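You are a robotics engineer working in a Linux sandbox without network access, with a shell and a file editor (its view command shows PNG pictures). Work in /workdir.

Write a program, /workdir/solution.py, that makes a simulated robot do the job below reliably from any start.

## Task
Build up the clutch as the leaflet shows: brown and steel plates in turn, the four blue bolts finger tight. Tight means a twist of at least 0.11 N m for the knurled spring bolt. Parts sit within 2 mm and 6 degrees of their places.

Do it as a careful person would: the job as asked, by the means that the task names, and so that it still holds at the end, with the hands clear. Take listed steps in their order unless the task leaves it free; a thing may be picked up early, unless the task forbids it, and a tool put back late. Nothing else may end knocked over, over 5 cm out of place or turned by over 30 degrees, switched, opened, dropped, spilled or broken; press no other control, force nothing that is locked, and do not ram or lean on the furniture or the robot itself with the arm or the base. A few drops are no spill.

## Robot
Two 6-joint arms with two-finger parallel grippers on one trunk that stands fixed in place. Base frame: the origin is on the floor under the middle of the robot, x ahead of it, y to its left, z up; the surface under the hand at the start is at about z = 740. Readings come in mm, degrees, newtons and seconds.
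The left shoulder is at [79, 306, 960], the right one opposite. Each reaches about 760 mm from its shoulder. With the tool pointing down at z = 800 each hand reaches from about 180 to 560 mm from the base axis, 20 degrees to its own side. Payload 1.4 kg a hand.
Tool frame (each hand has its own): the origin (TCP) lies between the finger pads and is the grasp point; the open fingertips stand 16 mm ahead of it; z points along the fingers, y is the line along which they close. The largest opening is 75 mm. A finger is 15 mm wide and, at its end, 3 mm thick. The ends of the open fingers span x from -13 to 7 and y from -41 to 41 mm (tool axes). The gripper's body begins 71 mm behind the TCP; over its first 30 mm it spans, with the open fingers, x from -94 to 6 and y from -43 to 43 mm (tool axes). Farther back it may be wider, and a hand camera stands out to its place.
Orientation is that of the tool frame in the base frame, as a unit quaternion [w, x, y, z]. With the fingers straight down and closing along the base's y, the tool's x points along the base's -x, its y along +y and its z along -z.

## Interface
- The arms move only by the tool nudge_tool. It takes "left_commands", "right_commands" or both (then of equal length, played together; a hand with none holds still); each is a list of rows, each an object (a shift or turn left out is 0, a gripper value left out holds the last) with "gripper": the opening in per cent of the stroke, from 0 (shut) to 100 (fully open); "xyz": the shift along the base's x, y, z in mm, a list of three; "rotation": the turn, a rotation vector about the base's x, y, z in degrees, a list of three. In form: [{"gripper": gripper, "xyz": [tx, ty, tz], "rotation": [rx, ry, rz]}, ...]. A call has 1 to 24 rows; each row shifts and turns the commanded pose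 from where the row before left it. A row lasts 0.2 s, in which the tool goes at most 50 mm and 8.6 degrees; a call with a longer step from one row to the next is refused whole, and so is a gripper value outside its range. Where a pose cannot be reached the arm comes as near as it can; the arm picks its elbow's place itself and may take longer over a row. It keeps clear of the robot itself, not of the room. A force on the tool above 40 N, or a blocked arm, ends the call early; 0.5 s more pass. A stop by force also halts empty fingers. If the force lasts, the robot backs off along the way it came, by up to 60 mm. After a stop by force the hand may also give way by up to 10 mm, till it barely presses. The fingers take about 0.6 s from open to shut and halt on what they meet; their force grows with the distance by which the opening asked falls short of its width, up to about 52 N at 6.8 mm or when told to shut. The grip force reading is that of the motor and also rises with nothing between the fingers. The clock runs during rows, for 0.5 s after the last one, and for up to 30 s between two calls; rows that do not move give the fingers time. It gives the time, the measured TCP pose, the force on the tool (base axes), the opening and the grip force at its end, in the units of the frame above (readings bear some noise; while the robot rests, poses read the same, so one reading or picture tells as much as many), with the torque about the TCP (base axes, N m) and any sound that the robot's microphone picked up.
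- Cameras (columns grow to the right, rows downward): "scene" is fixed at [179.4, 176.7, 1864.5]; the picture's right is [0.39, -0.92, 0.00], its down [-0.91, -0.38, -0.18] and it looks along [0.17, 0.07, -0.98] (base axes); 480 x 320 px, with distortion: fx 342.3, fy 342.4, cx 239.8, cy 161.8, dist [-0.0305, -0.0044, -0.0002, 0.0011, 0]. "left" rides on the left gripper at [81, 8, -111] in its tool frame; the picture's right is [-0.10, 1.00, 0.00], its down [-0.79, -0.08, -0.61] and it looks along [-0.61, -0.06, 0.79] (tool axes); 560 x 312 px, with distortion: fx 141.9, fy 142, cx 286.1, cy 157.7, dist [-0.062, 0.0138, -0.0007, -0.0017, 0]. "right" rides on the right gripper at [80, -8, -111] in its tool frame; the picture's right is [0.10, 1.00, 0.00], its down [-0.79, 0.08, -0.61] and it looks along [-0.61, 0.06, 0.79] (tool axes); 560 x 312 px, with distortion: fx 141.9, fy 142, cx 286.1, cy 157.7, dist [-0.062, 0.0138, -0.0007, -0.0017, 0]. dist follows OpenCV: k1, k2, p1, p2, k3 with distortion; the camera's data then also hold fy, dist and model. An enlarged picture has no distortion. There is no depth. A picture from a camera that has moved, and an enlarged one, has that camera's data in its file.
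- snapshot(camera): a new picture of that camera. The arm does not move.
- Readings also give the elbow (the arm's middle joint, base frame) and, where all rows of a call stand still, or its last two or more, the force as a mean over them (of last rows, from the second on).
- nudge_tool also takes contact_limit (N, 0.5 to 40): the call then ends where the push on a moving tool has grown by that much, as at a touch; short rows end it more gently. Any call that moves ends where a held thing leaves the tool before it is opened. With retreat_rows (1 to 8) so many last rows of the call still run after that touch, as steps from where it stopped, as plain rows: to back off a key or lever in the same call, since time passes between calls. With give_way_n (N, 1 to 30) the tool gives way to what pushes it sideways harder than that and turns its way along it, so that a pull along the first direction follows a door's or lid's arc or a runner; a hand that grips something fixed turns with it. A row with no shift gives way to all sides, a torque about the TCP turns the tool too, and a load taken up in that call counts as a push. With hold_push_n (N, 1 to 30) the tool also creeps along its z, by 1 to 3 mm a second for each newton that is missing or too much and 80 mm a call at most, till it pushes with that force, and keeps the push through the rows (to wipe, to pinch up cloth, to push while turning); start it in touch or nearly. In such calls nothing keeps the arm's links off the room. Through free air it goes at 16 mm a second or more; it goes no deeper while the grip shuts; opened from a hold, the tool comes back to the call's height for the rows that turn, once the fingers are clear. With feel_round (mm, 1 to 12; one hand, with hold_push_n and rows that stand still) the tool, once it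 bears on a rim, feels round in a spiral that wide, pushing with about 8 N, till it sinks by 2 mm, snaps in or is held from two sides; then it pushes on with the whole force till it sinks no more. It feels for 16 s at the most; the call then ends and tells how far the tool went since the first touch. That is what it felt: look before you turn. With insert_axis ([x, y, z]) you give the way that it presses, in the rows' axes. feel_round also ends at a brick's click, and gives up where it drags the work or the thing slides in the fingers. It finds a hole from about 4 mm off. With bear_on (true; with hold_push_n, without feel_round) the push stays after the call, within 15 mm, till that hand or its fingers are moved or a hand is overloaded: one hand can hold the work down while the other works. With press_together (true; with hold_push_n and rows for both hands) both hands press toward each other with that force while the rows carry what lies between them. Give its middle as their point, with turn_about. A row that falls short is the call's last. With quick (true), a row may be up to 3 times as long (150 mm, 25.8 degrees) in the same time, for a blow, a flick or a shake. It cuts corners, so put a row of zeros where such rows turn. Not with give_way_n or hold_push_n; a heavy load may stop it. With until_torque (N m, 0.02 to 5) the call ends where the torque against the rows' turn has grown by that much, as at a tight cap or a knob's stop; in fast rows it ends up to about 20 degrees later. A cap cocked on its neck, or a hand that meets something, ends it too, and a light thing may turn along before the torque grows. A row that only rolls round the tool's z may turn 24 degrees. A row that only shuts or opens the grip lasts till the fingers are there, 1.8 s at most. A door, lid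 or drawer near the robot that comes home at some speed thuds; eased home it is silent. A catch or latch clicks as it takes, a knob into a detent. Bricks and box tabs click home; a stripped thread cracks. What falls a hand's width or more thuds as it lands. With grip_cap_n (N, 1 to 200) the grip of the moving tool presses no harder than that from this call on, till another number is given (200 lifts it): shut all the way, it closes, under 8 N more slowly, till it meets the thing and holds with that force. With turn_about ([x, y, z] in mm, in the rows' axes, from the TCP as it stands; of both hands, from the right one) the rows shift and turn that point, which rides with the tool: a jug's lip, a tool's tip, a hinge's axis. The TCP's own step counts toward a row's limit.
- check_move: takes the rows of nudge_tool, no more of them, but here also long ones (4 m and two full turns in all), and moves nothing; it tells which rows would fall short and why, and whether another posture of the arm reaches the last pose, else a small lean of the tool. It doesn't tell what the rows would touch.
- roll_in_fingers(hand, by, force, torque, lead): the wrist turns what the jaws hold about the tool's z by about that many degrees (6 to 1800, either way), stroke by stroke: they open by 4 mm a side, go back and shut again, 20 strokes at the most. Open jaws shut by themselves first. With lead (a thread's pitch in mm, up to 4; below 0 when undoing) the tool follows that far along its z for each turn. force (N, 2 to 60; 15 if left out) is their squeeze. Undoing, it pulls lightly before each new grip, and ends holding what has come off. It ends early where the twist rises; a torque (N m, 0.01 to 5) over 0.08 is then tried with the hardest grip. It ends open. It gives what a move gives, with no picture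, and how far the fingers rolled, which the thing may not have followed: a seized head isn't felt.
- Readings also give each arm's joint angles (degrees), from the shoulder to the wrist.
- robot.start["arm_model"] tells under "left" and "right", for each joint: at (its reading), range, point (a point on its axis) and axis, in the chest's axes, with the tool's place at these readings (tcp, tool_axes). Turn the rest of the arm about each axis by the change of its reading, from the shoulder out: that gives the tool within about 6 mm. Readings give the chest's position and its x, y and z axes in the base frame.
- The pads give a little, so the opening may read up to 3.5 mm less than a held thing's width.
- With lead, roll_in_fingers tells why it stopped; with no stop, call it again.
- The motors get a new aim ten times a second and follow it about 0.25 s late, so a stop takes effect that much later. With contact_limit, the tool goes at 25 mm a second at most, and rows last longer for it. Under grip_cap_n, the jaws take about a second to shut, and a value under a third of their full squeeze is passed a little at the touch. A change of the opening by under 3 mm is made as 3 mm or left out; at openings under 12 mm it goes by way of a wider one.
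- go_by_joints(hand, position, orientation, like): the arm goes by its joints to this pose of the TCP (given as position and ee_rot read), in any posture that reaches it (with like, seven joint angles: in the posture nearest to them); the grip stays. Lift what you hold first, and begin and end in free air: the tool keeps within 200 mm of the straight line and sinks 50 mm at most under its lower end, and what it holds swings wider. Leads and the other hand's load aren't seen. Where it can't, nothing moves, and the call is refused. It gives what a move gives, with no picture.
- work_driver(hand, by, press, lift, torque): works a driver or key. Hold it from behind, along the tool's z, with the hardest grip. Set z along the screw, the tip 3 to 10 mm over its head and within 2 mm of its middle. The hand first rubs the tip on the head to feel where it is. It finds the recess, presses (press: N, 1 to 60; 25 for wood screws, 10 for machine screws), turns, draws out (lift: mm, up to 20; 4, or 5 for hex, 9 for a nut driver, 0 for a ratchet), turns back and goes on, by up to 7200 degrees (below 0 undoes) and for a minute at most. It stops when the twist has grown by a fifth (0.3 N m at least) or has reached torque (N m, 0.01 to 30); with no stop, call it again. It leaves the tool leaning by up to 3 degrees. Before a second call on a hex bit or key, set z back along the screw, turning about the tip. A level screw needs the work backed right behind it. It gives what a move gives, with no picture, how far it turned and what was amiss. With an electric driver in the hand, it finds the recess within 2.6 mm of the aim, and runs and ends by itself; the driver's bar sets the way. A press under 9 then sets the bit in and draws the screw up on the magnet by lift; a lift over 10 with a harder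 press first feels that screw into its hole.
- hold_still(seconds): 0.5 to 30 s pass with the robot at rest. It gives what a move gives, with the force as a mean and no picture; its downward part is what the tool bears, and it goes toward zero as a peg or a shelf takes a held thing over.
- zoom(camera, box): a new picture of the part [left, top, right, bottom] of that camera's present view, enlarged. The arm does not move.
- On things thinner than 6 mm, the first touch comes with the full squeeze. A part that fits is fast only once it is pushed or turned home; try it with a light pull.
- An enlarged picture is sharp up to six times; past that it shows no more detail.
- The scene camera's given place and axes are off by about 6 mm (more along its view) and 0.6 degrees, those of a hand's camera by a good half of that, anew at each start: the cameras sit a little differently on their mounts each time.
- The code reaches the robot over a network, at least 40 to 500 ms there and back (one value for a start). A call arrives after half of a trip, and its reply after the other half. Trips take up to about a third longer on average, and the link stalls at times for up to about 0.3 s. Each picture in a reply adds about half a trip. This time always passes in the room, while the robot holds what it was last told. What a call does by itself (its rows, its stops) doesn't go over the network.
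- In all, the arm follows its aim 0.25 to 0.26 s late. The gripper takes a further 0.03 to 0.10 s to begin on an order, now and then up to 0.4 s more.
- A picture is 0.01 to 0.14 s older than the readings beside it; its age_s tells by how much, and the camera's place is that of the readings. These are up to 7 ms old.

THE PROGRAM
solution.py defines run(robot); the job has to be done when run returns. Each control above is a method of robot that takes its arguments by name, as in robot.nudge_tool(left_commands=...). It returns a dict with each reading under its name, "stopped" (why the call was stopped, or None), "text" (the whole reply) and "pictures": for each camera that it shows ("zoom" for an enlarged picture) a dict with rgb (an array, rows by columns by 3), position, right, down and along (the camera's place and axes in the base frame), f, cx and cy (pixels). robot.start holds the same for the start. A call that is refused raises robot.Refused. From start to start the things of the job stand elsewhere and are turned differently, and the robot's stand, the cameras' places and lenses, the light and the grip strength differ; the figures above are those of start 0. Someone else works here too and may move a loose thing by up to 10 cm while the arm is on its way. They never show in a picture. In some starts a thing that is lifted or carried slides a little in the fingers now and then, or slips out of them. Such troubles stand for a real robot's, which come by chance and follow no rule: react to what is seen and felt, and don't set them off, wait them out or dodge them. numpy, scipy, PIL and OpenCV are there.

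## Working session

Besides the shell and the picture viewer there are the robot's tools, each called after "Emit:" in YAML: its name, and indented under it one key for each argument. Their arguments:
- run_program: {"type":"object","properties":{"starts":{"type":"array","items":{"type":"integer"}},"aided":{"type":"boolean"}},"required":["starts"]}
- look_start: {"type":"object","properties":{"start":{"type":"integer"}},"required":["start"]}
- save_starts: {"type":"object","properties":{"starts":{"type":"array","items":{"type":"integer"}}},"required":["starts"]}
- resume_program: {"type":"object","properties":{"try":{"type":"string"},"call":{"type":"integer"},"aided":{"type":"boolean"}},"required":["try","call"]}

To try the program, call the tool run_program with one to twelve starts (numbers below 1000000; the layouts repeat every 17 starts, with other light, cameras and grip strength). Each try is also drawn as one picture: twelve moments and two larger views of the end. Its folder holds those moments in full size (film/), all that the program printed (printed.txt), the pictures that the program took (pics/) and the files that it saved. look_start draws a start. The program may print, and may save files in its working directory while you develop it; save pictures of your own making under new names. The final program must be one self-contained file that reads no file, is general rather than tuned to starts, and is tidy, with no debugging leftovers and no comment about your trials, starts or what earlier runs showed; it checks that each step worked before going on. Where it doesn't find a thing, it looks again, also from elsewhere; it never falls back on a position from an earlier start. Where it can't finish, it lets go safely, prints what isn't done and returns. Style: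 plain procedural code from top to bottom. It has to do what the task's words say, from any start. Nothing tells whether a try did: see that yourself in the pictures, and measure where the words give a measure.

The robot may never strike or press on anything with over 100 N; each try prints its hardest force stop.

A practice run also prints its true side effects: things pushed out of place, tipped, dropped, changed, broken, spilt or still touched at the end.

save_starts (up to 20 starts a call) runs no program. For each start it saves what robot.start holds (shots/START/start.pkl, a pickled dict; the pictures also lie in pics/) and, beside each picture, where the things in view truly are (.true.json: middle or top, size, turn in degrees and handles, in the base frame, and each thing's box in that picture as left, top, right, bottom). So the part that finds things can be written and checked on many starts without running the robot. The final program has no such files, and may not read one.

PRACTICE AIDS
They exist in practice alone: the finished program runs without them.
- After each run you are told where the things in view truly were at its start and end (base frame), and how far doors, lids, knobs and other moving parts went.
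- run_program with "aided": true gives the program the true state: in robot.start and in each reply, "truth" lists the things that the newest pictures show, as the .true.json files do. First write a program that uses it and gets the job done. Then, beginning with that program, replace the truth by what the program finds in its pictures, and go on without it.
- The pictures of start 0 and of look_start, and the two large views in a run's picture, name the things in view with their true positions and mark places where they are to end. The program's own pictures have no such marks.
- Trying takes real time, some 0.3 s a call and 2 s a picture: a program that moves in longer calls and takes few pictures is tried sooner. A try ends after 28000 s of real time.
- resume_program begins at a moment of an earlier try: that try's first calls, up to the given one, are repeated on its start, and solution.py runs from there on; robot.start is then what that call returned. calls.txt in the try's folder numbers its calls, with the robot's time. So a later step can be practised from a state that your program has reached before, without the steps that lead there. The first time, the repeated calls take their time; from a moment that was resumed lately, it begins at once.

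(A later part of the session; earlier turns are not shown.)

Emit:
run_program:
  starts: [510,512,513,514,515,516,518,519,521,523,524,526]
  aided: false

```text
start 510: the program ran to its end; ended at 2102 s after 1587 calls; force stops 0; side effects: none; picture: runs/038_start510/film.png
truly, at the start (base frame, mm): clutch basket on its stand middle [499.0, 291.0, 773.0], turned -92.0 degrees; brown friction plate middle [469.0, 674.0, 752.0], turned -68.0 degrees; steel drive plate middle [477.0, 47.0, 752.0], turned -90.0 degrees; brown friction plate middle [468.0, 520.0, 752.0], turned -68.0 degrees; steel drive plate middle [323.0, 47.0, 752.0], turned -90.0 degrees; brown friction plate middle [315.0, 675.0, 752.0], turned -68.0 degrees; steel drive plate middle [323.0, -107.0, 752.0], turned -90.0 degrees; brown friction plate middle [314.0, 521.0, 752.0], turned -68.0 degrees; clutch push rod middle [271.0, 372.0, 762.0], turned -97.0 degrees; clutch pusher middle [264.0, 321.0, 754.0], turned -97.0 degrees; needle thrust bearing middle [258.0, 269.0, 752.0], turned -97.0 degrees; thrust washer middle [251.0, 217.0, 752.0], turned -97.0 degrees; red pressure plate middle [477.0, -107.0, 761.0], turned -90.0 degrees; clutch spring middle [358.0, 361.0, 759.0], turned -97.0 degrees; clutch spring middle [352.0, 310.0, 759.0], turned -97.0 degrees; clutch spring middle [345.0, 258.0, 759.0], turned -97.0 degrees
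truly, at the end (base frame, mm): clutch basket on its stand middle [499.0, 291.0, 773.0], turned -92.0 degrees; brown friction plate middle [499.0, 292.0, 781.0], turned -92.0 degrees; steel drive plate middle [499.0, 291.0, 774.0], turned -62.0 degrees; brown friction plate middle [499.0, 291.0, 776.0], turned -92.0 degrees; steel drive plate middle [499.0, 291.0, 778.0], turned -62.0 degrees; brown friction plate middle [499.0, 291.0, 785.0], turned -92.0 degrees; steel drive plate middle [499.0, 291.0, 783.0], turned -62.0 degrees; brown friction plate middle [499.0, 291.0, 771.0], turned -92.0 degrees; clutch pusher middle [264.0, 321.0, 754.0], turned -97.0 degrees; needle thrust bearing middle [258.0, 269.0, 752.0], turned -97.0 degrees; thrust washer middle [251.0, 217.0, 752.0], turned -97.0 degrees; red pressure plate middle [477.0, -107.0, 761.0], turned -90.0 degrees; clutch spring middle [358.0, 361.0, 759.0], turned -97.0 degrees; clutch spring middle [352.0, 310.0, 759.0], turned -97.0 degrees; clutch spring middle [345.0, 258.0, 759.0], turned -97.0 degrees; clutch spring middle [339.0, 206.0, 759.0], turned -97.0 degrees
steel plate: the steel plate is not where it was seen
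brown plate: the brown plate slipped out of the fingers
steel plate: the steel plate slipped out of the fingers
push rod: no green tray is to be seen
push rod: no green tray is to be seen
push rod: no green tray is to be seen
push rod: no green tray is to be seen
push rod: no green tray is to be seen
push rod: no green tray is to be seen
push rod: no green tray is to be seen
push rod: no green tray is to be seen
push rod: no green tray is to be seen
push rod: no green tray is to be seen
push rod: no green tray is to be seen
Not built in: push rod, pusher, needle bearing, washer, pressure plate, spring, spring, spring, spring, bolt, bolt, bolt, bolt

start 512: the program ran to its end; ended at 635 s after 366 calls; force stops 0; side effects: none; picture: runs/038_start512/film.png
truly, at the start (base frame, mm): clutch basket on its stand middle [590.0, 79.0, 773.0], turned -92.0 degrees; brown friction plate middle [584.0, 459.0, 752.0], turned -62.0 degrees; steel drive plate middle [577.0, -153.0, 752.0], turned -90.0 degrees; brown friction plate middle [598.0, 306.0, 752.0], turned -62.0 degrees; steel drive plate middle [423.0, -153.0, 752.0], turned -90.0 degrees; brown friction plate middle [430.0, 445.0, 752.0], turned -62.0 degrees; steel drive plate middle [423.0, -307.0, 752.0], turned -90.0 degrees; brown friction plate middle [444.0, 292.0, 752.0], turned -62.0 degrees; clutch push rod middle [359.0, 143.0, 762.0], turned -93.0 degrees; clutch pusher middle [357.0, 91.0, 754.0], turned -93.0 degrees; needle thrust bearing middle [354.0, 39.0, 752.0], turned -93.0 degrees; thrust washer middle [352.0, -13.0, 752.0], turned -93.0 degrees; red pressure plate middle [577.0, -307.0, 761.0], turned -90.0 degrees; clutch spring middle [456.0, 158.0,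 759.0], turned 66.0 degrees; clutch spring middle [458.0, 73.0, 759.0], turned 35.0 degrees; clutch spring middle [442.0, 35.0, 759.0], turned -93.0 degrees
truly, at the end (base frame, mm): clutch basket on its stand middle [590.0, 79.0, 773.0], turned -92.0 degrees; brown friction plate middle [590.0, 79.0, 781.0], turned -92.0 degrees; steel drive plate middle [583.0, -153.0, 752.0], turned -91.0 degrees; brown friction plate middle [590.0, 79.0, 776.0], turned -92.0 degrees; steel drive plate middle [590.0, 80.0, 774.0], turned -93.0 degrees; brown friction plate middle [430.0, 445.0, 752.0], turned -62.0 degrees; steel drive plate middle [590.0, 79.0, 778.0], turned -63.0 degrees; brown friction plate middle [590.0, 79.0, 771.0], turned -92.0 degrees; clutch pusher middle [357.0, 91.0, 754.0], turned -93.0 degrees; needle thrust bearing middle [354.0, 39.0, 752.0], turned -93.0 degrees; thrust washer middle [352.0, -13.0, 752.0], turned -93.0 degrees; red pressure plate middle [577.0, -307.0, 761.0], turned -90.0 degrees; clutch spring middle [456.0, 158.0, 759.0], turned 66.0 degrees; clutch spring middle [458.0, 73.0, 759.0], turned 35.0 degrees; clutch spring middle [442.0, 35.0, 759.0], turned -93.0 degrees; clutch spring middle [454.0, -1.0, 759.0], turned 75.0 degrees
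steel plate: the basket is lost from sight
steel plate: the basket is lost from sight
steel plate: the basket is lost from sight
steel plate: there is no room to lay the steel plate down
steel plate: the basket is lost from sight
steel plate: the basket is lost from sight
steel plate: the basket is lost from sight
steel plate: there is no room to lay the steel plate down
steel plate: the basket is lost from sight
steel plate: the basket is lost from sight
steel plate: the basket is lost from sight
right hand: there is no room to lay the steel plate down
Not built in: steel plate, brown plate, push rod, pusher, needle bearing, washer, pressure plate, spring, spring, spring, spring, bolt, bolt, bolt, bolt

start 513: the program ran to its end; ended at 1782 s after 1066 calls; force stops 0; side effects: none; picture: runs/038_start513/film.png
truly, at the start (base frame, mm): clutch basket on its stand middle [502.0, 132.0, 773.0], turned -97.0 degrees; brown friction plate middle [480.0, 503.0, 752.0], turned -65.0 degrees; steel drive plate middle [477.0, -103.0, 752.0], turned -90.0 degrees; brown friction plate middle [488.0, 350.0, 752.0], turned -65.0 degrees; steel drive plate middle [323.0, -103.0, 752.0], turned -90.0 degrees; brown friction plate middle [326.0, 496.0, 752.0], turned -65.0 degrees; steel drive plate middle [323.0, -257.0, 752.0], turned -90.0 degrees; brown friction plate middle [334.0, 342.0, 752.0], turned -65.0 degrees; clutch push rod middle [273.0, 202.0, 762.0], turned -95.0 degrees; clutch pusher middle [269.0, 150.0, 754.0], turned -95.0 degrees; needle thrust bearing middle [264.0, 99.0, 752.0], turned -95.0 degrees; thrust washer middle [260.0, 47.0, 752.0], turned -95.0 degrees; red pressure plate middle [477.0, -257.0, 761.0],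 turned -90.0 degrees; clutch spring middle [361.0, 195.0, 759.0], turned -95.0 degrees; clutch spring middle [356.0, 143.0, 759.0], turned -95.0 degrees; clutch spring middle [352.0, 91.0, 759.0], turned -95.0 degrees
truly, at the end (base frame, mm): clutch basket on its stand middle [502.0, 132.0, 773.0], turned -97.0 degrees; brown friction plate middle [502.0, 132.0, 781.0], turned -97.0 degrees; steel drive plate middle [502.0, 133.0, 778.0], turned -99.0 degrees; brown friction plate middle [502.0, 132.0, 785.0], turned -98.0 degrees; steel drive plate middle [502.0, 133.0, 774.0], turned -67.0 degrees; brown friction plate middle [501.0, 132.0, 776.0], turned -143.0 degrees; steel drive plate middle [502.0, 132.0, 783.0], turned -98.0 degrees; brown friction plate middle [502.0, 132.0, 771.0], turned -97.0 degrees; clutch push rod middle [502.0, 133.0, 764.0], turned -65.0 degrees; clutch pusher middle [501.0, 133.0, 787.0], turned -81.0 degrees; needle thrust bearing middle [501.0, 133.0, 787.0], turned -54.0 degrees; thrust washer middle [501.0, 133.0, 789.0], turned -58.0 degrees; red pressure plate middle [477.0, -257.0, 761.0], turned -90.0 degrees; clutch spring middle [361.0, 195.0, 759.0], turned -95.0 degrees; clutch spring middle [356.0, 143.0, 759.0], turned -95.0 degrees; clutch spring middle [352.0, 91.0, 759.0], turned -95.0 degrees
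washer: the washer is not to be found
washer: the washer is not to be found
washer: the washer is not to be found
washer: the washer is not where it was seen
washer: the washer is lost from sight
washer: the washer is not to be found
washer: the washer is out of reach
washer: the washer is out of reach
washer: the washer is out of reach
washer: the washer is out of reach
washer: the washer is out of reach
Not built in: washer, pressure plate, spring, spring, spring, spring, bolt, bolt, bolt, bolt

start 514: the program ran to its end; ended at 2725 s after 1404 calls; force stops 0; side effects: none; picture: runs/038_start514/film.png
truly, at the start (base frame, mm): clutch basket on its stand middle [669.0, 135.0, 773.0], turned 176.0 degrees; brown friction plate middle [625.0, 502.0, 752.0], turned -64.0 degrees; steel drive plate middle [616.0, -105.0, 752.0], turned -91.0 degrees; brown friction plate middle [633.0, 348.0, 752.0], turned -64.0 degrees; steel drive plate middle [462.0, -102.0, 752.0], turned -91.0 degrees; brown friction plate middle [471.0, 493.0, 752.0], turned -64.0 degrees; steel drive plate middle [459.0, -256.0, 752.0], turned -91.0 degrees; brown friction plate middle [480.0, 339.0, 752.0], turned -64.0 degrees; clutch push rod middle [406.0, 202.0, 762.0], turned -92.0 degrees; clutch pusher middle [404.0, 150.0, 754.0], turned -92.0 degrees; needle thrust bearing middle [403.0, 98.0, 752.0], turned -92.0 degrees; thrust washer middle [401.0, 46.0, 752.0], turned -92.0 degrees; red pressure plate middle [644.0, -257.0, 761.0], turned -114.0 degrees; clutch spring middle [624.0, 16.0, 755.0], turned -146.0 degrees; clutch spring middle [497.0, 198.0, 759.0], turned 24.0 degrees; clutch spring middle [540.0, 28.0, 755.0], turned 0.0 degrees
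truly, at the end (base frame, mm): clutch basket on its stand middle [668.0, 136.0, 773.0], turned 177.0 degrees; brown friction plate middle [667.0, 136.0, 780.0], turned -94.0 degrees; steel drive plate middle [667.0, 136.0, 774.0], turned -64.0 degrees; brown friction plate middle [668.0, 136.0, 785.0], turned -94.0 degrees; steel drive plate middle [668.0, 136.0, 778.0], turned -64.0 degrees; brown friction plate middle [668.0, 137.0, 771.0], turned -93.0 degrees; clutch pusher middle [668.0, 137.0, 787.0], turned -99.0 degrees; needle thrust bearing middle [668.0, 137.0, 787.0], turned -104.0 degrees; thrust washer middle [668.0, 137.0, 789.0], turned -84.0 degrees; red pressure plate middle [668.0, 136.0, 791.0], turned -94.0 degrees; clutch spring middle [686.0, 116.0, 791.0], turned -140.0 degrees; clutch spring middle [688.0, 154.0, 791.0], turned 28.0 degrees; clutch spring middle [650.0, 157.0, 791.0], turned 16.0 degrees; clutch spring middle [648.0, 118.0, 791.0], turned 43.0 degrees; knurled spring bolt middle [688.0, 154.0, 806.0], turned -120.0 degrees; knurled spring bolt middle [648.0, 118.0, 806.0], turned -139.0 degrees
pressure plate: the pressure plate is lost from sight
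pressure plate: the pressure plate is not where it was seen
bolt: tight, with twists of 0.22 and 0.20 N m
bolt: tight, with twists of 0.22 and 0.31 N m
bolt: tight, with twists of 0.28 and 0.22 N m
bolt: tight, with twists of 0.22 and 0.32 N m
The clutch is built up and its four bolts are tight.

start 515: the program ran to its end; ended at 2238 s after 1162 calls; force stops 0; side effects: none; picture: runs/038_start515/film.png
truly, at the start (base frame, mm): clutch basket on its stand middle [491.0, 241.0, 773.0], turned -81.0 degrees; brown friction plate middle [458.0, 602.0, 752.0], turned -67.0 degrees; steel drive plate middle [477.0, -3.0, 752.0], turned -90.0 degrees; brown friction plate middle [458.0, 448.0, 752.0], turned -67.0 degrees; steel drive plate middle [323.0, -3.0, 752.0], turned -90.0 degrees; brown friction plate middle [304.0, 601.0, 752.0], turned -67.0 degrees; steel drive plate middle [323.0, -157.0, 752.0], turned -90.0 degrees; brown friction plate middle [304.0, 447.0, 752.0], turned -67.0 degrees; clutch push rod middle [267.0, 296.0, 762.0], turned -96.0 degrees; clutch pusher middle [261.0, 244.0, 754.0], turned -96.0 degrees; needle thrust bearing middle [256.0, 192.0, 752.0], turned -96.0 degrees; thrust washer middle [251.0, 141.0, 752.0], turned -96.0 degrees; red pressure plate middle [516.0, -150.0, 761.0], turned 105.0 degrees; clutch spring middle [354.0, 287.0, 759.0], turned -96.0 degrees; clutch spring middle [349.0, 235.0, 759.0], turned -96.0 degrees; clutch spring middle [344.0, 184.0, 759.0], turned -96.0 degrees
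truly, at the end (base frame, mm): clutch basket on its stand middle [491.0, 241.0, 773.0], turned -81.0 degrees; brown friction plate middle [491.0, 241.0, 780.0], turned -81.0 degrees; steel drive plate middle [490.0, 241.0, 774.0], turned -82.0 degrees; brown friction plate middle [491.0, 241.0, 785.0], turned -81.0 degrees; steel drive plate middle [491.0, 242.0, 783.0], turned -81.0 degrees; brown friction plate middle [491.0, 241.0, 776.0], turned -126.0 degrees; steel drive plate middle [490.0, 241.0, 778.0], turned -80.0 degrees; brown friction plate middle [491.0, 241.0, 771.0], turned -126.0 degrees; clutch push rod middle [491.0, 241.0, 764.0], turned -160.0 degrees; clutch pusher middle [490.0, 241.0, 787.0], turned -51.0 degrees; needle thrust bearing middle [491.0, 241.0, 787.0], turned -23.0 degrees; thrust washer middle [490.0, 242.0, 789.0], turned -57.0 degrees; red pressure plate middle [491.0, 241.0, 791.0], turned -171.0 degrees; clutch spring middle [507.0, 263.0, 791.0], turned -64.0 degrees; clutch spring middle [512.0, 225.0, 791.0], turned -90.0 degrees; clutch spring middle [475.0, 220.0, 791.0], turned -52.0 degrees
spring: the spring is lost from sight
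bolt: tight, with twists of 0.29 and 0.24 N m
bolt: tight, with twists of 0.29 and 0.24 N m
bolt: tight, with twists of 0.28 and 0.28 N m
bolt: tight, with twists of 0.31 and 0.28 N m
The clutch is built up and its four bolts are tight.

start 516: the program ran to its end; ended at 1960 s after 978 calls; force stops 0; side effects: none; picture: runs/038_start516/film.png
truly, at the start (base frame, mm): clutch basket on its stand middle [536.0, 234.0, 773.0], turned -83.0 degrees; brown friction plate middle [520.0, 589.0, 752.0], turned -69.0 degrees; steel drive plate middle [527.0, -3.0, 752.0], turned -90.0 degrees; brown friction plate middle [515.0, 435.0, 752.0], turned -69.0 degrees; steel drive plate middle [373.0, -3.0, 752.0], turned -90.0 degrees; brown friction plate middle [366.0, 594.0, 752.0], turned -69.0 degrees; steel drive plate middle [373.0, -157.0, 752.0], turned -90.0 degrees; brown friction plate middle [361.0, 440.0, 752.0], turned -69.0 degrees; clutch push rod middle [314.0, 298.0, 762.0], turned -90.0 degrees; clutch pusher middle [314.0, 246.0, 754.0], turned -90.0 degrees; needle thrust bearing middle [314.0, 194.0, 752.0], turned -90.0 degrees; thrust washer middle [314.0, 142.0, 752.0], turned -90.0 degrees; red pressure plate middle [527.0, -157.0, 761.0], turned -90.0 degrees; clutch spring middle [402.0, 298.0, 759.0], turned -90.0 degrees; clutch spring middle [402.0, 246.0, 759.0], turned -90.0 degrees; clutch spring middle [416.0, 213.0, 759.0], turned -100.0 degrees
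truly, at the end (base frame, mm): clutch basket on its stand middle [535.0, 234.0, 773.0], turned -83.0 degrees; brown friction plate middle [535.0, 234.0, 780.0], turned -129.0 degrees; steel drive plate middle [536.0, 234.0, 783.0], turned -84.0 degrees; brown friction plate middle [535.0, 234.0, 776.0], turned -83.0 degrees; steel drive plate middle [536.0, 235.0, 774.0], turned -83.0 degrees; brown friction plate middle [535.0, 234.0, 785.0], turned -129.0 degrees; steel drive plate middle [536.0, 234.0, 778.0], turned -83.0 degrees; brown friction plate middle [535.0, 235.0, 771.0], turned -84.0 degrees; clutch pusher middle [535.0, 234.0, 787.0], turned -83.0 degrees; needle thrust bearing middle [535.0, 234.0, 787.0], turned -93.0 degrees; thrust washer middle [535.0, 233.0, 789.0], turned -66.0 degrees; red pressure plate middle [535.0, 235.0, 791.0], turned 7.0 degrees; clutch spring middle [552.0, 256.0, 791.0], turned -65.0 degrees; clutch spring middle [518.0, 213.0, 791.0], turned -79.0 degrees; clutch spring middle [514.0, 251.0, 791.0], turned -91.0 degrees; clutch spring middle [556.0, 218.0, 791.0], turned 146.0 degrees
bolt: tight, with twists of 0.25 and 0.28 N m
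bolt: tight, with twists of 0.35 and 0.25 N m
bolt: tight, with twists of 0.35 and 0.36 N m
bolt: tight, with twists of 0.27 and 0.26 N m
The clutch is built up and its four bolts are tight.

start 518: the program ran to its end; ended at 2131 s after 1097 calls; force stops 0; side effects: none; picture: runs/038_start518/film.png
truly, at the start (base frame, mm): clutch basket on its stand middle [526.0, 137.0, 773.0], turned -88.0 degrees; brown friction plate middle [534.0, 513.0, 752.0], turned -66.0 degrees; steel drive plate middle [527.0, -103.0, 752.0], turned -90.0 degrees; brown friction plate middle [537.0, 359.0, 752.0], turned -66.0 degrees; steel drive plate middle [373.0, -103.0, 752.0], turned -90.0 degrees; brown friction plate middle [380.0, 510.0, 752.0], turned -66.0 degrees; steel drive plate middle [373.0, -257.0, 752.0], turned -90.0 degrees; brown friction plate middle [383.0, 356.0, 752.0], turned -66.0 degrees; clutch push rod middle [305.0, 212.0, 762.0], turned -89.0 degrees; clutch pusher middle [306.0, 160.0, 754.0], turned -89.0 degrees; needle thrust bearing middle [307.0, 108.0, 752.0], turned -89.0 degrees; thrust washer middle [308.0, 56.0, 752.0], turned -89.0 degrees; red pressure plate middle [527.0, -257.0, 761.0], turned -90.0 degrees; clutch spring middle [393.0, 214.0, 759.0], turned -89.0 degrees; clutch spring middle [394.0, 162.0, 759.0], turned -89.0 degrees; clutch spring middle [386.0, 110.0, 759.0], turned -112.0 degrees
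truly, at the end (base frame, mm): clutch basket on its stand middle [526.0, 137.0, 773.0], turned -88.0 degrees; brown friction plate middle [526.0, 137.0, 780.0], turned -88.0 degrees; steel drive plate middle [526.0, 137.0, 783.0], turned -88.0 degrees; brown friction plate middle [526.0, 137.0, 776.0], turned -89.0 degrees; steel drive plate middle [526.0, 138.0, 774.0], turned -89.0 degrees; brown friction plate middle [526.0, 137.0, 785.0], turned -134.0 degrees; steel drive plate middle [526.0, 137.0, 778.0], turned -87.0 degrees; brown friction plate middle [526.0, 137.0, 771.0], turned -88.0 degrees; clutch pusher middle [525.0, 138.0, 787.0], turned -77.0 degrees; needle thrust bearing middle [525.0, 138.0, 787.0], turned -103.0 degrees; thrust washer middle [525.0, 138.0, 789.0], turned -96.0 degrees; red pressure plate middle [526.0, 138.0, 791.0], turned 2.0 degrees; clutch spring middle [544.0, 157.0, 791.0], turned -73.0 degrees; clutch spring middle [507.0, 118.0, 791.0], turned -83.0 degrees; clutch spring middle [506.0, 156.0, 791.0], turned -98.0 degrees; clutch spring middle [545.0, 119.0, 791.0], turned 33.0 degrees
brown plate: the brown plate slipped out of the fingers
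steel plate: the steel plate slipped out of the fingers
bolt: tight, with twists of 0.25 and 0.33 N m
bolt: tight, with twists of 0.35 and 0.34 N m
bolt: tight, with twists of 0.29 and 0.38 N m
bolt: tight, with twists of 0.23 and 0.24 N m
The clutch is built up and its four bolts are tight.

start 519: the program ran to its end; ended at 2042 s after 1060 calls; force stops 0; side effects: none; picture: runs/038_start519/film.png
truly, at the start (base frame, mm): clutch basket on its stand middle [586.0, 148.0, 773.0], turned -82.0 degrees; brown friction plate middle [596.0, 555.0, 752.0], turned -74.0 degrees; steel drive plate middle [577.0, -53.0, 752.0], turned -90.0 degrees; brown friction plate middle [579.0, 402.0, 752.0], turned -74.0 degrees; steel drive plate middle [423.0, -53.0, 752.0], turned -90.0 degrees; brown friction plate middle [443.0, 573.0, 752.0], turned -74.0 degrees; steel drive plate middle [423.0, -207.0, 752.0], turned -90.0 degrees; brown friction plate middle [426.0, 419.0, 752.0], turned -74.0 degrees; clutch push rod middle [364.0, 248.0, 762.0], turned -90.0 degrees; clutch pusher middle [364.0, 196.0, 754.0], turned -90.0 degrees; needle thrust bearing middle [364.0, 144.0, 752.0], turned -90.0 degrees; thrust washer middle [364.0, 92.0, 752.0], turned -90.0 degrees; red pressure plate middle [595.0, -208.0, 761.0], turned 146.0 degrees; clutch spring middle [452.0, 248.0, 759.0], turned -90.0 degrees; clutch spring middle [571.0, 271.0, 755.0], turned -175.0 degrees; clutch spring middle [452.0, 144.0, 759.0], turned -90.0 degrees
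truly, at the end (base frame, mm): clutch basket on its stand middle [584.0, 149.0, 773.0], turned -83.0 degrees; brown friction plate middle [584.0, 148.0, 780.0], turned -128.0 degrees; steel drive plate middle [584.0, 149.0, 778.0], turned -84.0 degrees; brown friction plate middle [584.0, 149.0, 776.0], turned -84.0 degrees; steel drive plate middle [585.0, 149.0, 774.0], turned -84.0 degrees; brown friction plate middle [585.0, 149.0, 785.0], turned -128.0 degrees; steel drive plate middle [585.0, 149.0, 783.0], turned -84.0 degrees; brown friction plate middle [584.0, 149.0, 771.0], turned -128.0 degrees; clutch pusher middle [584.0, 150.0, 787.0], turned -93.0 degrees; needle thrust bearing middle [584.0, 150.0, 787.0], turned -92.0 degrees; thrust washer middle [585.0, 150.0, 789.0], turned -81.0 degrees; red pressure plate middle [584.0, 149.0, 791.0], turned -173.0 degrees; clutch spring middle [600.0, 171.0, 791.0], turned -91.0 degrees; clutch spring middle [605.0, 133.0, 791.0], turned 172.0 degrees; clutch spring middle [567.0, 128.0, 791.0], turned -78.0 degrees; clutch spring middle [563.0, 166.0, 791.0], turned -52.0 degrees
bolt: tight, with twists of 0.25 and 0.27 N m
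bolt: tight, with twists of 0.25 and 0.26 N m
bolt: tight, with twists of 0.33 and 0.30 N m
bolt: tight, with twists of 0.17 and 0.29 N m
The clutch is built up and its four bolts are tight.

start 521: the program ran to its end; ended at 1947 s after 995 calls; force stops 0; side effects: none; picture: runs/038_start521/film.png
truly, at the start (base frame, mm): clutch basket on its stand middle [497.0, 172.0, 773.0], turned -99.0 degrees; brown friction plate middle [500.0, 545.0, 752.0], turned -70.0 degrees; steel drive plate middle [489.0, -52.0, 752.0], turned -89.0 degrees; brown friction plate middle [493.0, 391.0, 752.0], turned -70.0 degrees; steel drive plate middle [335.0, -56.0, 752.0], turned -89.0 degrees; brown friction plate middle [346.0, 552.0, 752.0], turned -70.0 degrees; steel drive plate middle [338.0, -210.0, 752.0], turned -89.0 degrees; brown friction plate middle [339.0, 398.0, 752.0], turned -70.0 degrees; clutch push rod middle [262.0, 254.0, 762.0], turned -91.0 degrees; clutch pusher middle [261.0, 202.0, 754.0], turned -91.0 degrees; needle thrust bearing middle [260.0, 150.0, 752.0], turned -91.0 degrees; thrust washer middle [259.0, 98.0, 752.0], turned -91.0 degrees; red pressure plate middle [492.0, -206.0, 761.0], turned -89.0 degrees; clutch spring middle [350.0, 252.0, 759.0], turned -91.0 degrees; clutch spring middle [349.0, 200.0, 759.0], turned -91.0 degrees; clutch spring middle [348.0, 148.0, 759.0], turned -91.0 degrees
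truly, at the end (base frame, mm): clutch basket on its stand middle [497.0, 172.0, 773.0], turned -99.0 degrees; brown friction plate middle [497.0, 172.0, 780.0], turned -99.0 degrees; steel drive plate middle [496.0, 172.0, 783.0], turned -99.0 degrees; brown friction plate middle [497.0, 173.0, 785.0], turned -99.0 degrees; steel drive plate middle [497.0, 173.0, 774.0], turned -69.0 degrees; brown friction plate middle [496.0, 172.0, 776.0], turned -99.0 degrees; steel drive plate middle [496.0, 172.0, 778.0], turned -98.0 degrees; brown friction plate middle [497.0, 172.0, 771.0], turned -98.0 degrees; clutch pusher middle [498.0, 172.0, 787.0], turned -61.0 degrees; needle thrust bearing middle [498.0, 172.0, 787.0], turned -49.0 degrees; thrust washer middle [498.0, 172.0, 789.0], turned -49.0 degrees; red pressure plate middle [497.0, 172.0, 791.0], turned -9.0 degrees; clutch spring middle [518.0, 189.0, 791.0], turned -80.0 degrees; clutch spring middle [475.0, 157.0, 791.0], turned -81.0 degrees; clutch spring middle [481.0, 194.0, 791.0], turned -82.0 degrees; clutch spring middle [513.0, 151.0, 791.0], turned -75.0 degrees
bolt: tight, with twists of 0.31 and 0.23 N m
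bolt: tight, with twists of 0.35 and 0.32 N m
bolt: tight, with twists of 0.25 and 0.32 N m
bolt: tight, with twists of 0.30 and 0.35 N m
The clutch is built up and its four bolts are tight.

start 523: the program ran to its end; ended at 2490 s after 1180 calls; force stops 0; side effects: none; picture: runs/038_start523/film.png
truly, at the start (base frame, mm): clutch basket on its stand middle [534.0, 54.0, 773.0], turned -83.0 degrees; brown friction plate middle [561.0, 424.0, 752.0], turned -69.0 degrees; steel drive plate middle [527.0, -203.0, 752.0], turned -90.0 degrees; brown friction plate middle [557.0, 270.0, 752.0], turned -69.0 degrees; steel drive plate middle [373.0, -203.0, 752.0], turned -90.0 degrees; brown friction plate middle [407.0, 428.0, 752.0], turned -69.0 degrees; steel drive plate middle [373.0, -357.0, 752.0], turned -90.0 degrees; brown friction plate middle [403.0, 274.0, 752.0], turned -69.0 degrees; clutch push rod middle [314.0, 98.0, 762.0], turned -90.0 degrees; clutch pusher middle [314.0, 46.0, 754.0], turned -90.0 degrees; needle thrust bearing middle [314.0, -6.0, 752.0], turned -90.0 degrees; thrust washer middle [314.0, -58.0, 752.0], turned -90.0 degrees; red pressure plate middle [527.0, -357.0, 761.0], turned -90.0 degrees; clutch spring middle [402.0, 98.0, 759.0], turned -90.0 degrees; clutch spring middle [414.0, 50.0, 759.0], turned 30.0 degrees; clutch spring middle [402.0, -6.0, 759.0], turned -90.0 degrees
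truly, at the end (base frame, mm): clutch basket on its stand middle [534.0, 54.0, 773.0], turned -83.0 degrees; brown friction plate middle [533.0, 54.0, 780.0], turned -128.0 degrees; steel drive plate middle [534.0, 54.0, 783.0], turned -113.0 degrees; brown friction plate middle [533.0, 54.0, 776.0], turned -83.0 degrees; steel drive plate middle [533.0, 54.0, 774.0], turned -112.0 degrees; brown friction plate middle [533.0, 53.0, 785.0], turned -128.0 degrees; steel drive plate middle [534.0, 54.0, 778.0], turned -82.0 degrees; brown friction plate middle [533.0, 54.0, 771.0], turned -83.0 degrees; clutch push rod middle [534.0, 54.0, 764.0], turned -81.0 degrees; clutch pusher middle [534.0, 53.0, 787.0], turned -78.0 degrees; needle thrust bearing middle [535.0, 54.0, 787.0], turned -84.0 degrees; thrust washer middle [535.0, 53.0, 789.0], turned -88.0 degrees; red pressure plate middle [534.0, 53.0, 791.0], turned 7.0 degrees; clutch spring middle [550.0, 75.0, 791.0], turned -83.0 degrees; clutch spring middle [516.0, 32.0, 791.0], turned 39.0 degrees; clutch spring middle [512.0, 70.0, 791.0], turned -76.0 degrees
steel plate: the steel plate slipped out of the fingers
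bolt: tight, with twists of 0.32 and 0.29 N m
bolt: tight, with twists of 0.30 and 0.32 N m
bolt: tight, with twists of 0.24 and 0.34 N m
bolt: tight, with twists of 0.23 and 0.21 N m
The clutch is built up and its four bolts are tight.

start 524: the program ran to its end; ended at 2523 s after 1175 calls; force stops 0; side effects: none; picture: runs/038_start524/film.png
truly, at the start (base frame, mm): clutch basket on its stand middle [564.0, 12.0, 773.0], turned 90.0 degrees; brown friction plate middle [548.0, 413.0, 752.0], turned -67.0 degrees; steel drive plate middle [527.0, -203.0, 752.0], turned -90.0 degrees; brown friction plate middle [550.0, 259.0, 752.0], turned -67.0 degrees; steel drive plate middle [373.0, -203.0, 752.0], turned -90.0 degrees; brown friction plate middle [394.0, 411.0, 752.0], turned -67.0 degrees; steel drive plate middle [373.0, -357.0, 752.0], turned -90.0 degrees; brown friction plate middle [396.0, 257.0, 752.0], turned -67.0 degrees; clutch push rod middle [310.0, 103.0, 762.0], turned -94.0 degrees; clutch pusher middle [306.0, 51.0, 754.0], turned -94.0 degrees; needle thrust bearing middle [303.0, -1.0, 752.0], turned -94.0 degrees; thrust washer middle [300.0, -53.0, 752.0], turned -94.0 degrees; red pressure plate middle [570.0, -350.0, 761.0], turned -17.0 degrees; clutch spring middle [397.0, 97.0, 759.0], turned -94.0 degrees; clutch spring middle [394.0, 46.0, 759.0], turned -94.0 degrees; clutch spring middle [443.0, 54.0, 755.0], turned -91.0 degrees
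truly, at the end (base frame, mm): clutch basket on its stand middle [564.0, 12.0, 773.0], turned 90.0 degrees; brown friction plate middle [564.0, 12.0, 780.0], turned -135.0 degrees; steel drive plate middle [565.0, 12.0, 778.0], turned -91.0 degrees; brown friction plate middle [564.0, 13.0, 776.0], turned -90.0 degrees; steel drive plate middle [564.0, 12.0, 774.0], turned -90.0 degrees; brown friction plate middle [564.0, 13.0, 785.0], turned -135.0 degrees; steel drive plate middle [564.0, 12.0, 783.0], turned -60.0 degrees; brown friction plate middle [564.0, 13.0, 771.0], turned -91.0 degrees; clutch push rod middle [565.0, 13.0, 764.0], turned -84.0 degrees; clutch pusher middle [565.0, 13.0, 787.0], turned -81.0 degrees; needle thrust bearing middle [565.0, 14.0, 787.0], turned -80.0 degrees; thrust washer middle [565.0, 13.0, 789.0], turned -65.0 degrees; red pressure plate middle [564.0, 13.0, 791.0], turned 90.0 degrees; clutch spring middle [545.0, 32.0, 791.0], turned -98.0 degrees; clutch spring middle [583.0, 32.0, 791.0], turned -82.0 degrees; clutch spring middle [545.0, -6.0, 791.0], turned -99.0 degrees
bolt: tight, with twists of 0.23 and 0.21 N m
bolt: tight, with twists of 0.17 and 0.36 N m
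bolt: tight, with twists of 0.24 and 0.24 N m
bolt: tight, with twists of 0.24 and 0.24 N m
The clutch is built up and its four bolts are tight.

start 526: the program ran to its end; ended at 1364 s after 764 calls; force stops 0; side effects: none; picture: runs/038_start526/film.png
truly, at the start (base frame, mm): clutch basket on its stand middle [639.0, 27.0, 773.0], turned -86.0 degrees; brown friction plate middle [662.0, 422.0, 752.0], turned -69.0 degrees; steel drive plate middle [627.0, -203.0, 752.0], turned -90.0 degrees; brown friction plate middle [659.0, 268.0, 752.0], turned -69.0 degrees; steel drive plate middle [473.0, -203.0, 752.0], turned -90.0 degrees; brown friction plate middle [508.0, 425.0, 752.0], turned -69.0 degrees; steel drive plate middle [473.0, -357.0, 752.0], turned -90.0 degrees; brown friction plate middle [505.0, 271.0, 752.0], turned -69.0 degrees; clutch push rod middle [424.0, 97.0, 762.0], turned -92.0 degrees; clutch pusher middle [423.0, 45.0, 754.0], turned -92.0 degrees; needle thrust bearing middle [421.0, -7.0, 752.0], turned -92.0 degrees; thrust washer middle [420.0, -59.0, 752.0], turned -92.0 degrees; red pressure plate middle [627.0, -357.0, 761.0], turned -90.0 degrees; clutch spring middle [512.0, 94.0, 759.0], turned -92.0 degrees; clutch spring middle [675.0, -89.0, 755.0], turned -126.0 degrees; clutch spring middle [521.0, 2.0, 759.0], turned 32.0 degrees
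truly, at the end (base frame, mm): clutch basket on its stand middle [639.0, 27.0, 773.0], turned -86.0 degrees; brown friction plate middle [639.0, 27.0, 781.0], turned -131.0 degrees; steel drive plate middle [640.0, 28.0, 778.0], turned -86.0 degrees; brown friction plate middle [640.0, 27.0, 776.0], turned -86.0 degrees; steel drive plate middle [639.0, 27.0, 774.0], turned -86.0 degrees; brown friction plate middle [508.0, 425.0, 752.0], turned -69.0 degrees; steel drive plate middle [472.0, -363.0, 752.0], turned -91.0 degrees; brown friction plate middle [639.0, 28.0, 771.0], turned -86.0 degrees; clutch push rod middle [424.0, 97.0, 762.0], turned -92.0 degrees; clutch pusher middle [423.0, 45.0, 754.0], turned -92.0 degrees; needle thrust bearing middle [421.0, -7.0, 752.0], turned -92.0 degrees; thrust washer middle [420.0, -59.0, 752.0], turned -92.0 degrees; red pressure plate middle [627.0, -357.0, 761.0], turned -90.0 degrees; clutch spring middle [512.0, 94.0, 759.0], turned -92.0 degrees; clutch spring middle [675.0, -89.0, 755.0], turned -126.0 degrees; clutch spring middle [521.0, 2.0, 759.0], turned 32.0 degrees
brown plate: the brown plate slipped out of the fingers
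steel plate: the steel plate slipped out of the fingers
steel plate: the steel plate is out of reach
steel plate: the steel plate is out of reach
steel plate: the steel plate is out of reach
steel plate: the steel plate is out of reach
steel plate: the steel plate is out of reach
steel plate: the steel plate is out of reach
steel plate: the steel plate is out of reach
steel plate: the steel plate is out of reach
steel plate: the steel plate is not to be found
steel plate: the steel plate is not to be found
Not built in: steel plate, brown plate, push rod, pusher, needle bearing, washer, pressure plate, spring, spring, spring, spring, bolt, bolt, bolt, bolt
```

```bash
cd /workdir; ls runs/038_start510 runs/038_start510/pics | head -30; ls runs/038_start510/pics | wc -l; head -20 runs/038_start510/calls.txt | cut -c1-250; cat tools/pz.py tools/lc.sh; cat src/z_dev.py
```

```text
runs/038_start510:
calls.txt
film
film.png
pics
printed.txt
solution.py

runs/038_start510/pics:
000_left.json
000_left.png
000_right.json
000_right.png
000_scene.json
000_scene.png
001_zoom.json
001_zoom.png
002_zoom.json
002_zoom.png
008_zoom.json
008_zoom.png
009_zoom.json
009_zoom.png
010_zoom.json
010_zoom.png
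011_zoom.json
011_zoom.png
012_zoom.json
012_zoom.png
014_zoom.json
2678
1 0.2 s zoom
2 0.9 s zoom
3 6.0 s nudge_tool
4 11.7 s nudge_tool
5 14.0 s nudge_tool
6 14.4 s zoom
7 15.0 s zoom
8 15.6 s zoom
9 16.2 s zoom
10 16.7 s zoom
11 17.3 s zoom
12 17.8 s zoom
13 18.5 s zoom
14 19.1 s zoom
15 19.7 s zoom
16 20.3 s zoom
17 20.8 s zoom
18 21.4 s zoom
19 22.0 s zoom
20 22.5 s zoom
# pz.py out cols scale folder call call ...   montage of the zoom pictures of these calls (turned upright), overlays if there are any
import sys; sys.path.insert(0,'/workdir/tools')
from replay import *
out,cols,sc=sys.argv[1],int(sys.argv[2]),float(sys.argv[3]); ims=[]
for a in sys.argv[4:]:
    if not a.rstrip('p').isdigit(): folder='/workdir/runs/'+a; V={v['call']:v for v in views(folder)}; continue
    c=int(a.rstrip('p')); f='%s/v%04d.jpg'%(folder,c)
    im=cv2.imread(f if os.path.exists(f) and not a.endswith('p') else V[c]['file']); im=cv2.resize(im,(int(840*sc),int(468*sc)),interpolation=cv2.INTER_CUBIC)
    if V[c]['hand']!='scene': im=im[::-1,::-1].copy()
    cv2.putText(im,folder[-9:]+' %d'%c,(4,16),0,.5,(0,255,255),1); ims.append(im)
grid(ims,cols,out)
#!/bin/bash
# lc.sh folder fromcall tocall [width]
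/workdir/tools/lg.sh $1 1 100000 ${4:-140} | awk -v a=$2 -v b=$3 '$1>=a && $1<=b' | grep -v "^[0-9]* basket 0\.[6-9][0-9]* *$"


# ---- development hooks (not part of the final program)
import time, pickle, traceback
DEV = {'n': 0, 't0': time.time(), 'calls': 0, 't': 0.0}
def say(*a):
    print('[%4d c%d]' % (DEV['t'], DEV['calls']), *[np.round(x, 2).tolist() if isinstance(x, (np.ndarray, float)) else x for x in a], file=open('log.txt', 'a'))
def draw(view, shape, T, share, label):
    if 'im' not in view['slopes']: view['slopes']['im'] = [cv2.resize(np.clip(view['image'], 0, 255).astype(np.uint8)[:, :, ::-1], None, fx=1.5, fy=1.5, interpolation=cv2.INTER_CUBIC), 0]
    im = view['slopes']['im']; E, px, n = edges_in_view(view, T, visible(view, shape, T))
    if len(E):
        off, st = match_edges(view, px, n, E[:, 6:], 2)
        for u, o, s in zip(px, off, st):
            cv2.circle(im[0], tuple(np.round(((u + .5) * 1.5 - .5) * 8).astype(int)), 6, (0, 255, 0) if s > 0 and abs(o) < 1 else (0, 0, 255), -1, cv2.LINE_AA, 3)
    im[1] += 1
    cv2.putText(im[0], '%s %.2f' % (label, share), (4, 18 * im[1]), 0, .5, (0, 255, 255), 1)
    cv2.imwrite('v%04d.jpg' % DEV['calls'], im[0], [1, 80])
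_enlarged = enlarged
def enlarged(bot, camera, low, high):
    v = _enlarged(bot, camera, low, high); h = bot['held'].get(camera); DEV['n'] += 1
    pickle.dump(dict(n=DEV['n'], call=DEV['calls'], hand=camera, camera=v['camera'], pose=bot['pose'][camera], mount=bot['mount'][camera], opening=bot['opening'].get(camera, 0), shift=bot['shift'][camera],
                     places={k: bot['places'][k] for k in ('basket', 'green tray')}, solids=bot['solids'], held=h and {k: h[k] for k in h if k != 'part'}, name=h and h['part']['name'], step=len(STEPS) - len(bot['steps'])), open('views.pkl', 'ab'))
    return v
class Spy:
    def __init__(self, robot): self.r = robot; self.start = robot.start; self.Refused = robot.Refused
    def __getattr__(self, k):
        f = getattr(self.r, k)
        def g(**a):
            if time.time() - DEV['t0'] > DEV.get('limit', 10800): raise TimeoutError('dev limit')
            DEV['calls'] += 1; r = f(**a); DEV['t'] = r.get('t', DEV['t'])
            if r.get('stopped'): say('STOP', r['stopped'], r.get('left_wrist_force'), r.get('right_wrist_force'))
            for l in r.get('text', '').split('\n'):
                if 'sound' in l or 'short' in l: say('TEXT', l[:200])
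            return r
        return g
_connect = connect
def connect(robot):
    pickle.dump(robot.start['pictures'], open('lens.pkl', 'wb')); return _connect(Spy(robot))
def true_things(bot, camera='left'):
    t = bot['robot'].snapshot(camera=camera).get('truth') or []; return t['things'] if isinstance(t, dict) else t
WORD = {'pressure plate': 'red pres', 'push rod': 'rod', 'needle bearing': 'bearing', 'spring': 'clutch spring', 'brown plate': 'brown', 'steel plate': 'steel'}
def keep(bot):
    pickle.dump({k: v for k, v in bot.items() if k not in ('robot', 'reply', 'held', 'lens', 'first scene')}, open('bot%d.pkl' % DEV['calls'], 'wb'))
def done_hook(bot, name, spot):
    t = true_things(bot) if 'truth' in bot['robot'].start else []; b = [x for x in t if 'basket' in x['name']]
    if b:
        c = b[0]['centre']; t = [x for x in t if WORD.get(name, name) in x['name'] and np.hypot(x['centre'][0] - c[0], x['centre'][1] - c[1]) < 70]
        say('TRUE', name, c[:2], b[0]['yaw'], [(x['centre'][0] - c[0], x['centre'][1] - c[1], x['foot_top_z'], x['tilt']) for x in t])
    say('DONE', len(STEPS) - len(bot['steps']), name, 'real %d cpu %d' % (time.time() - DEV['t0'], time.process_time())); keep(bot)
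def trouble_hook(bot, name, trouble):
    say('TROUBLE', name, type(trouble).__name__, trouble)
    if not isinstance(trouble, RuntimeError): say(traceback.format_exc())
    keep(bot)
    if bot['loose'] is not None and 'truth' in bot['robot'].start:
        say('LOOSE', name, bot['loose'], [(x['centre'], x['foot_top_z'], x['tilt']) for x in true_things(bot) if WORD.get(name, name) in x['name'] and 'tray' not in x['name']])
ERRORS = lambda robot: (RuntimeError, ValueError, cv2.error, robot.Refused)
def resume(robot, path):
    bot = pickle.load(open(path, 'rb')); bot['robot'] = Spy(robot); bot['lens'] = bot.get('lens') or pickle.load(open(path.rsplit('/', 1)[0] + '/lens.pkl', 'rb')); bot['held'] = dict.fromkeys(SIDE)
    take_reading(bot, bot['robot'].hold_still(seconds=0.5)); return bot
_run = run
def run(robot):
    try: _run(robot)
    except TimeoutError: say('LIMIT')
    except Exception: say('CRASH', traceback.format_exc()); raise
```

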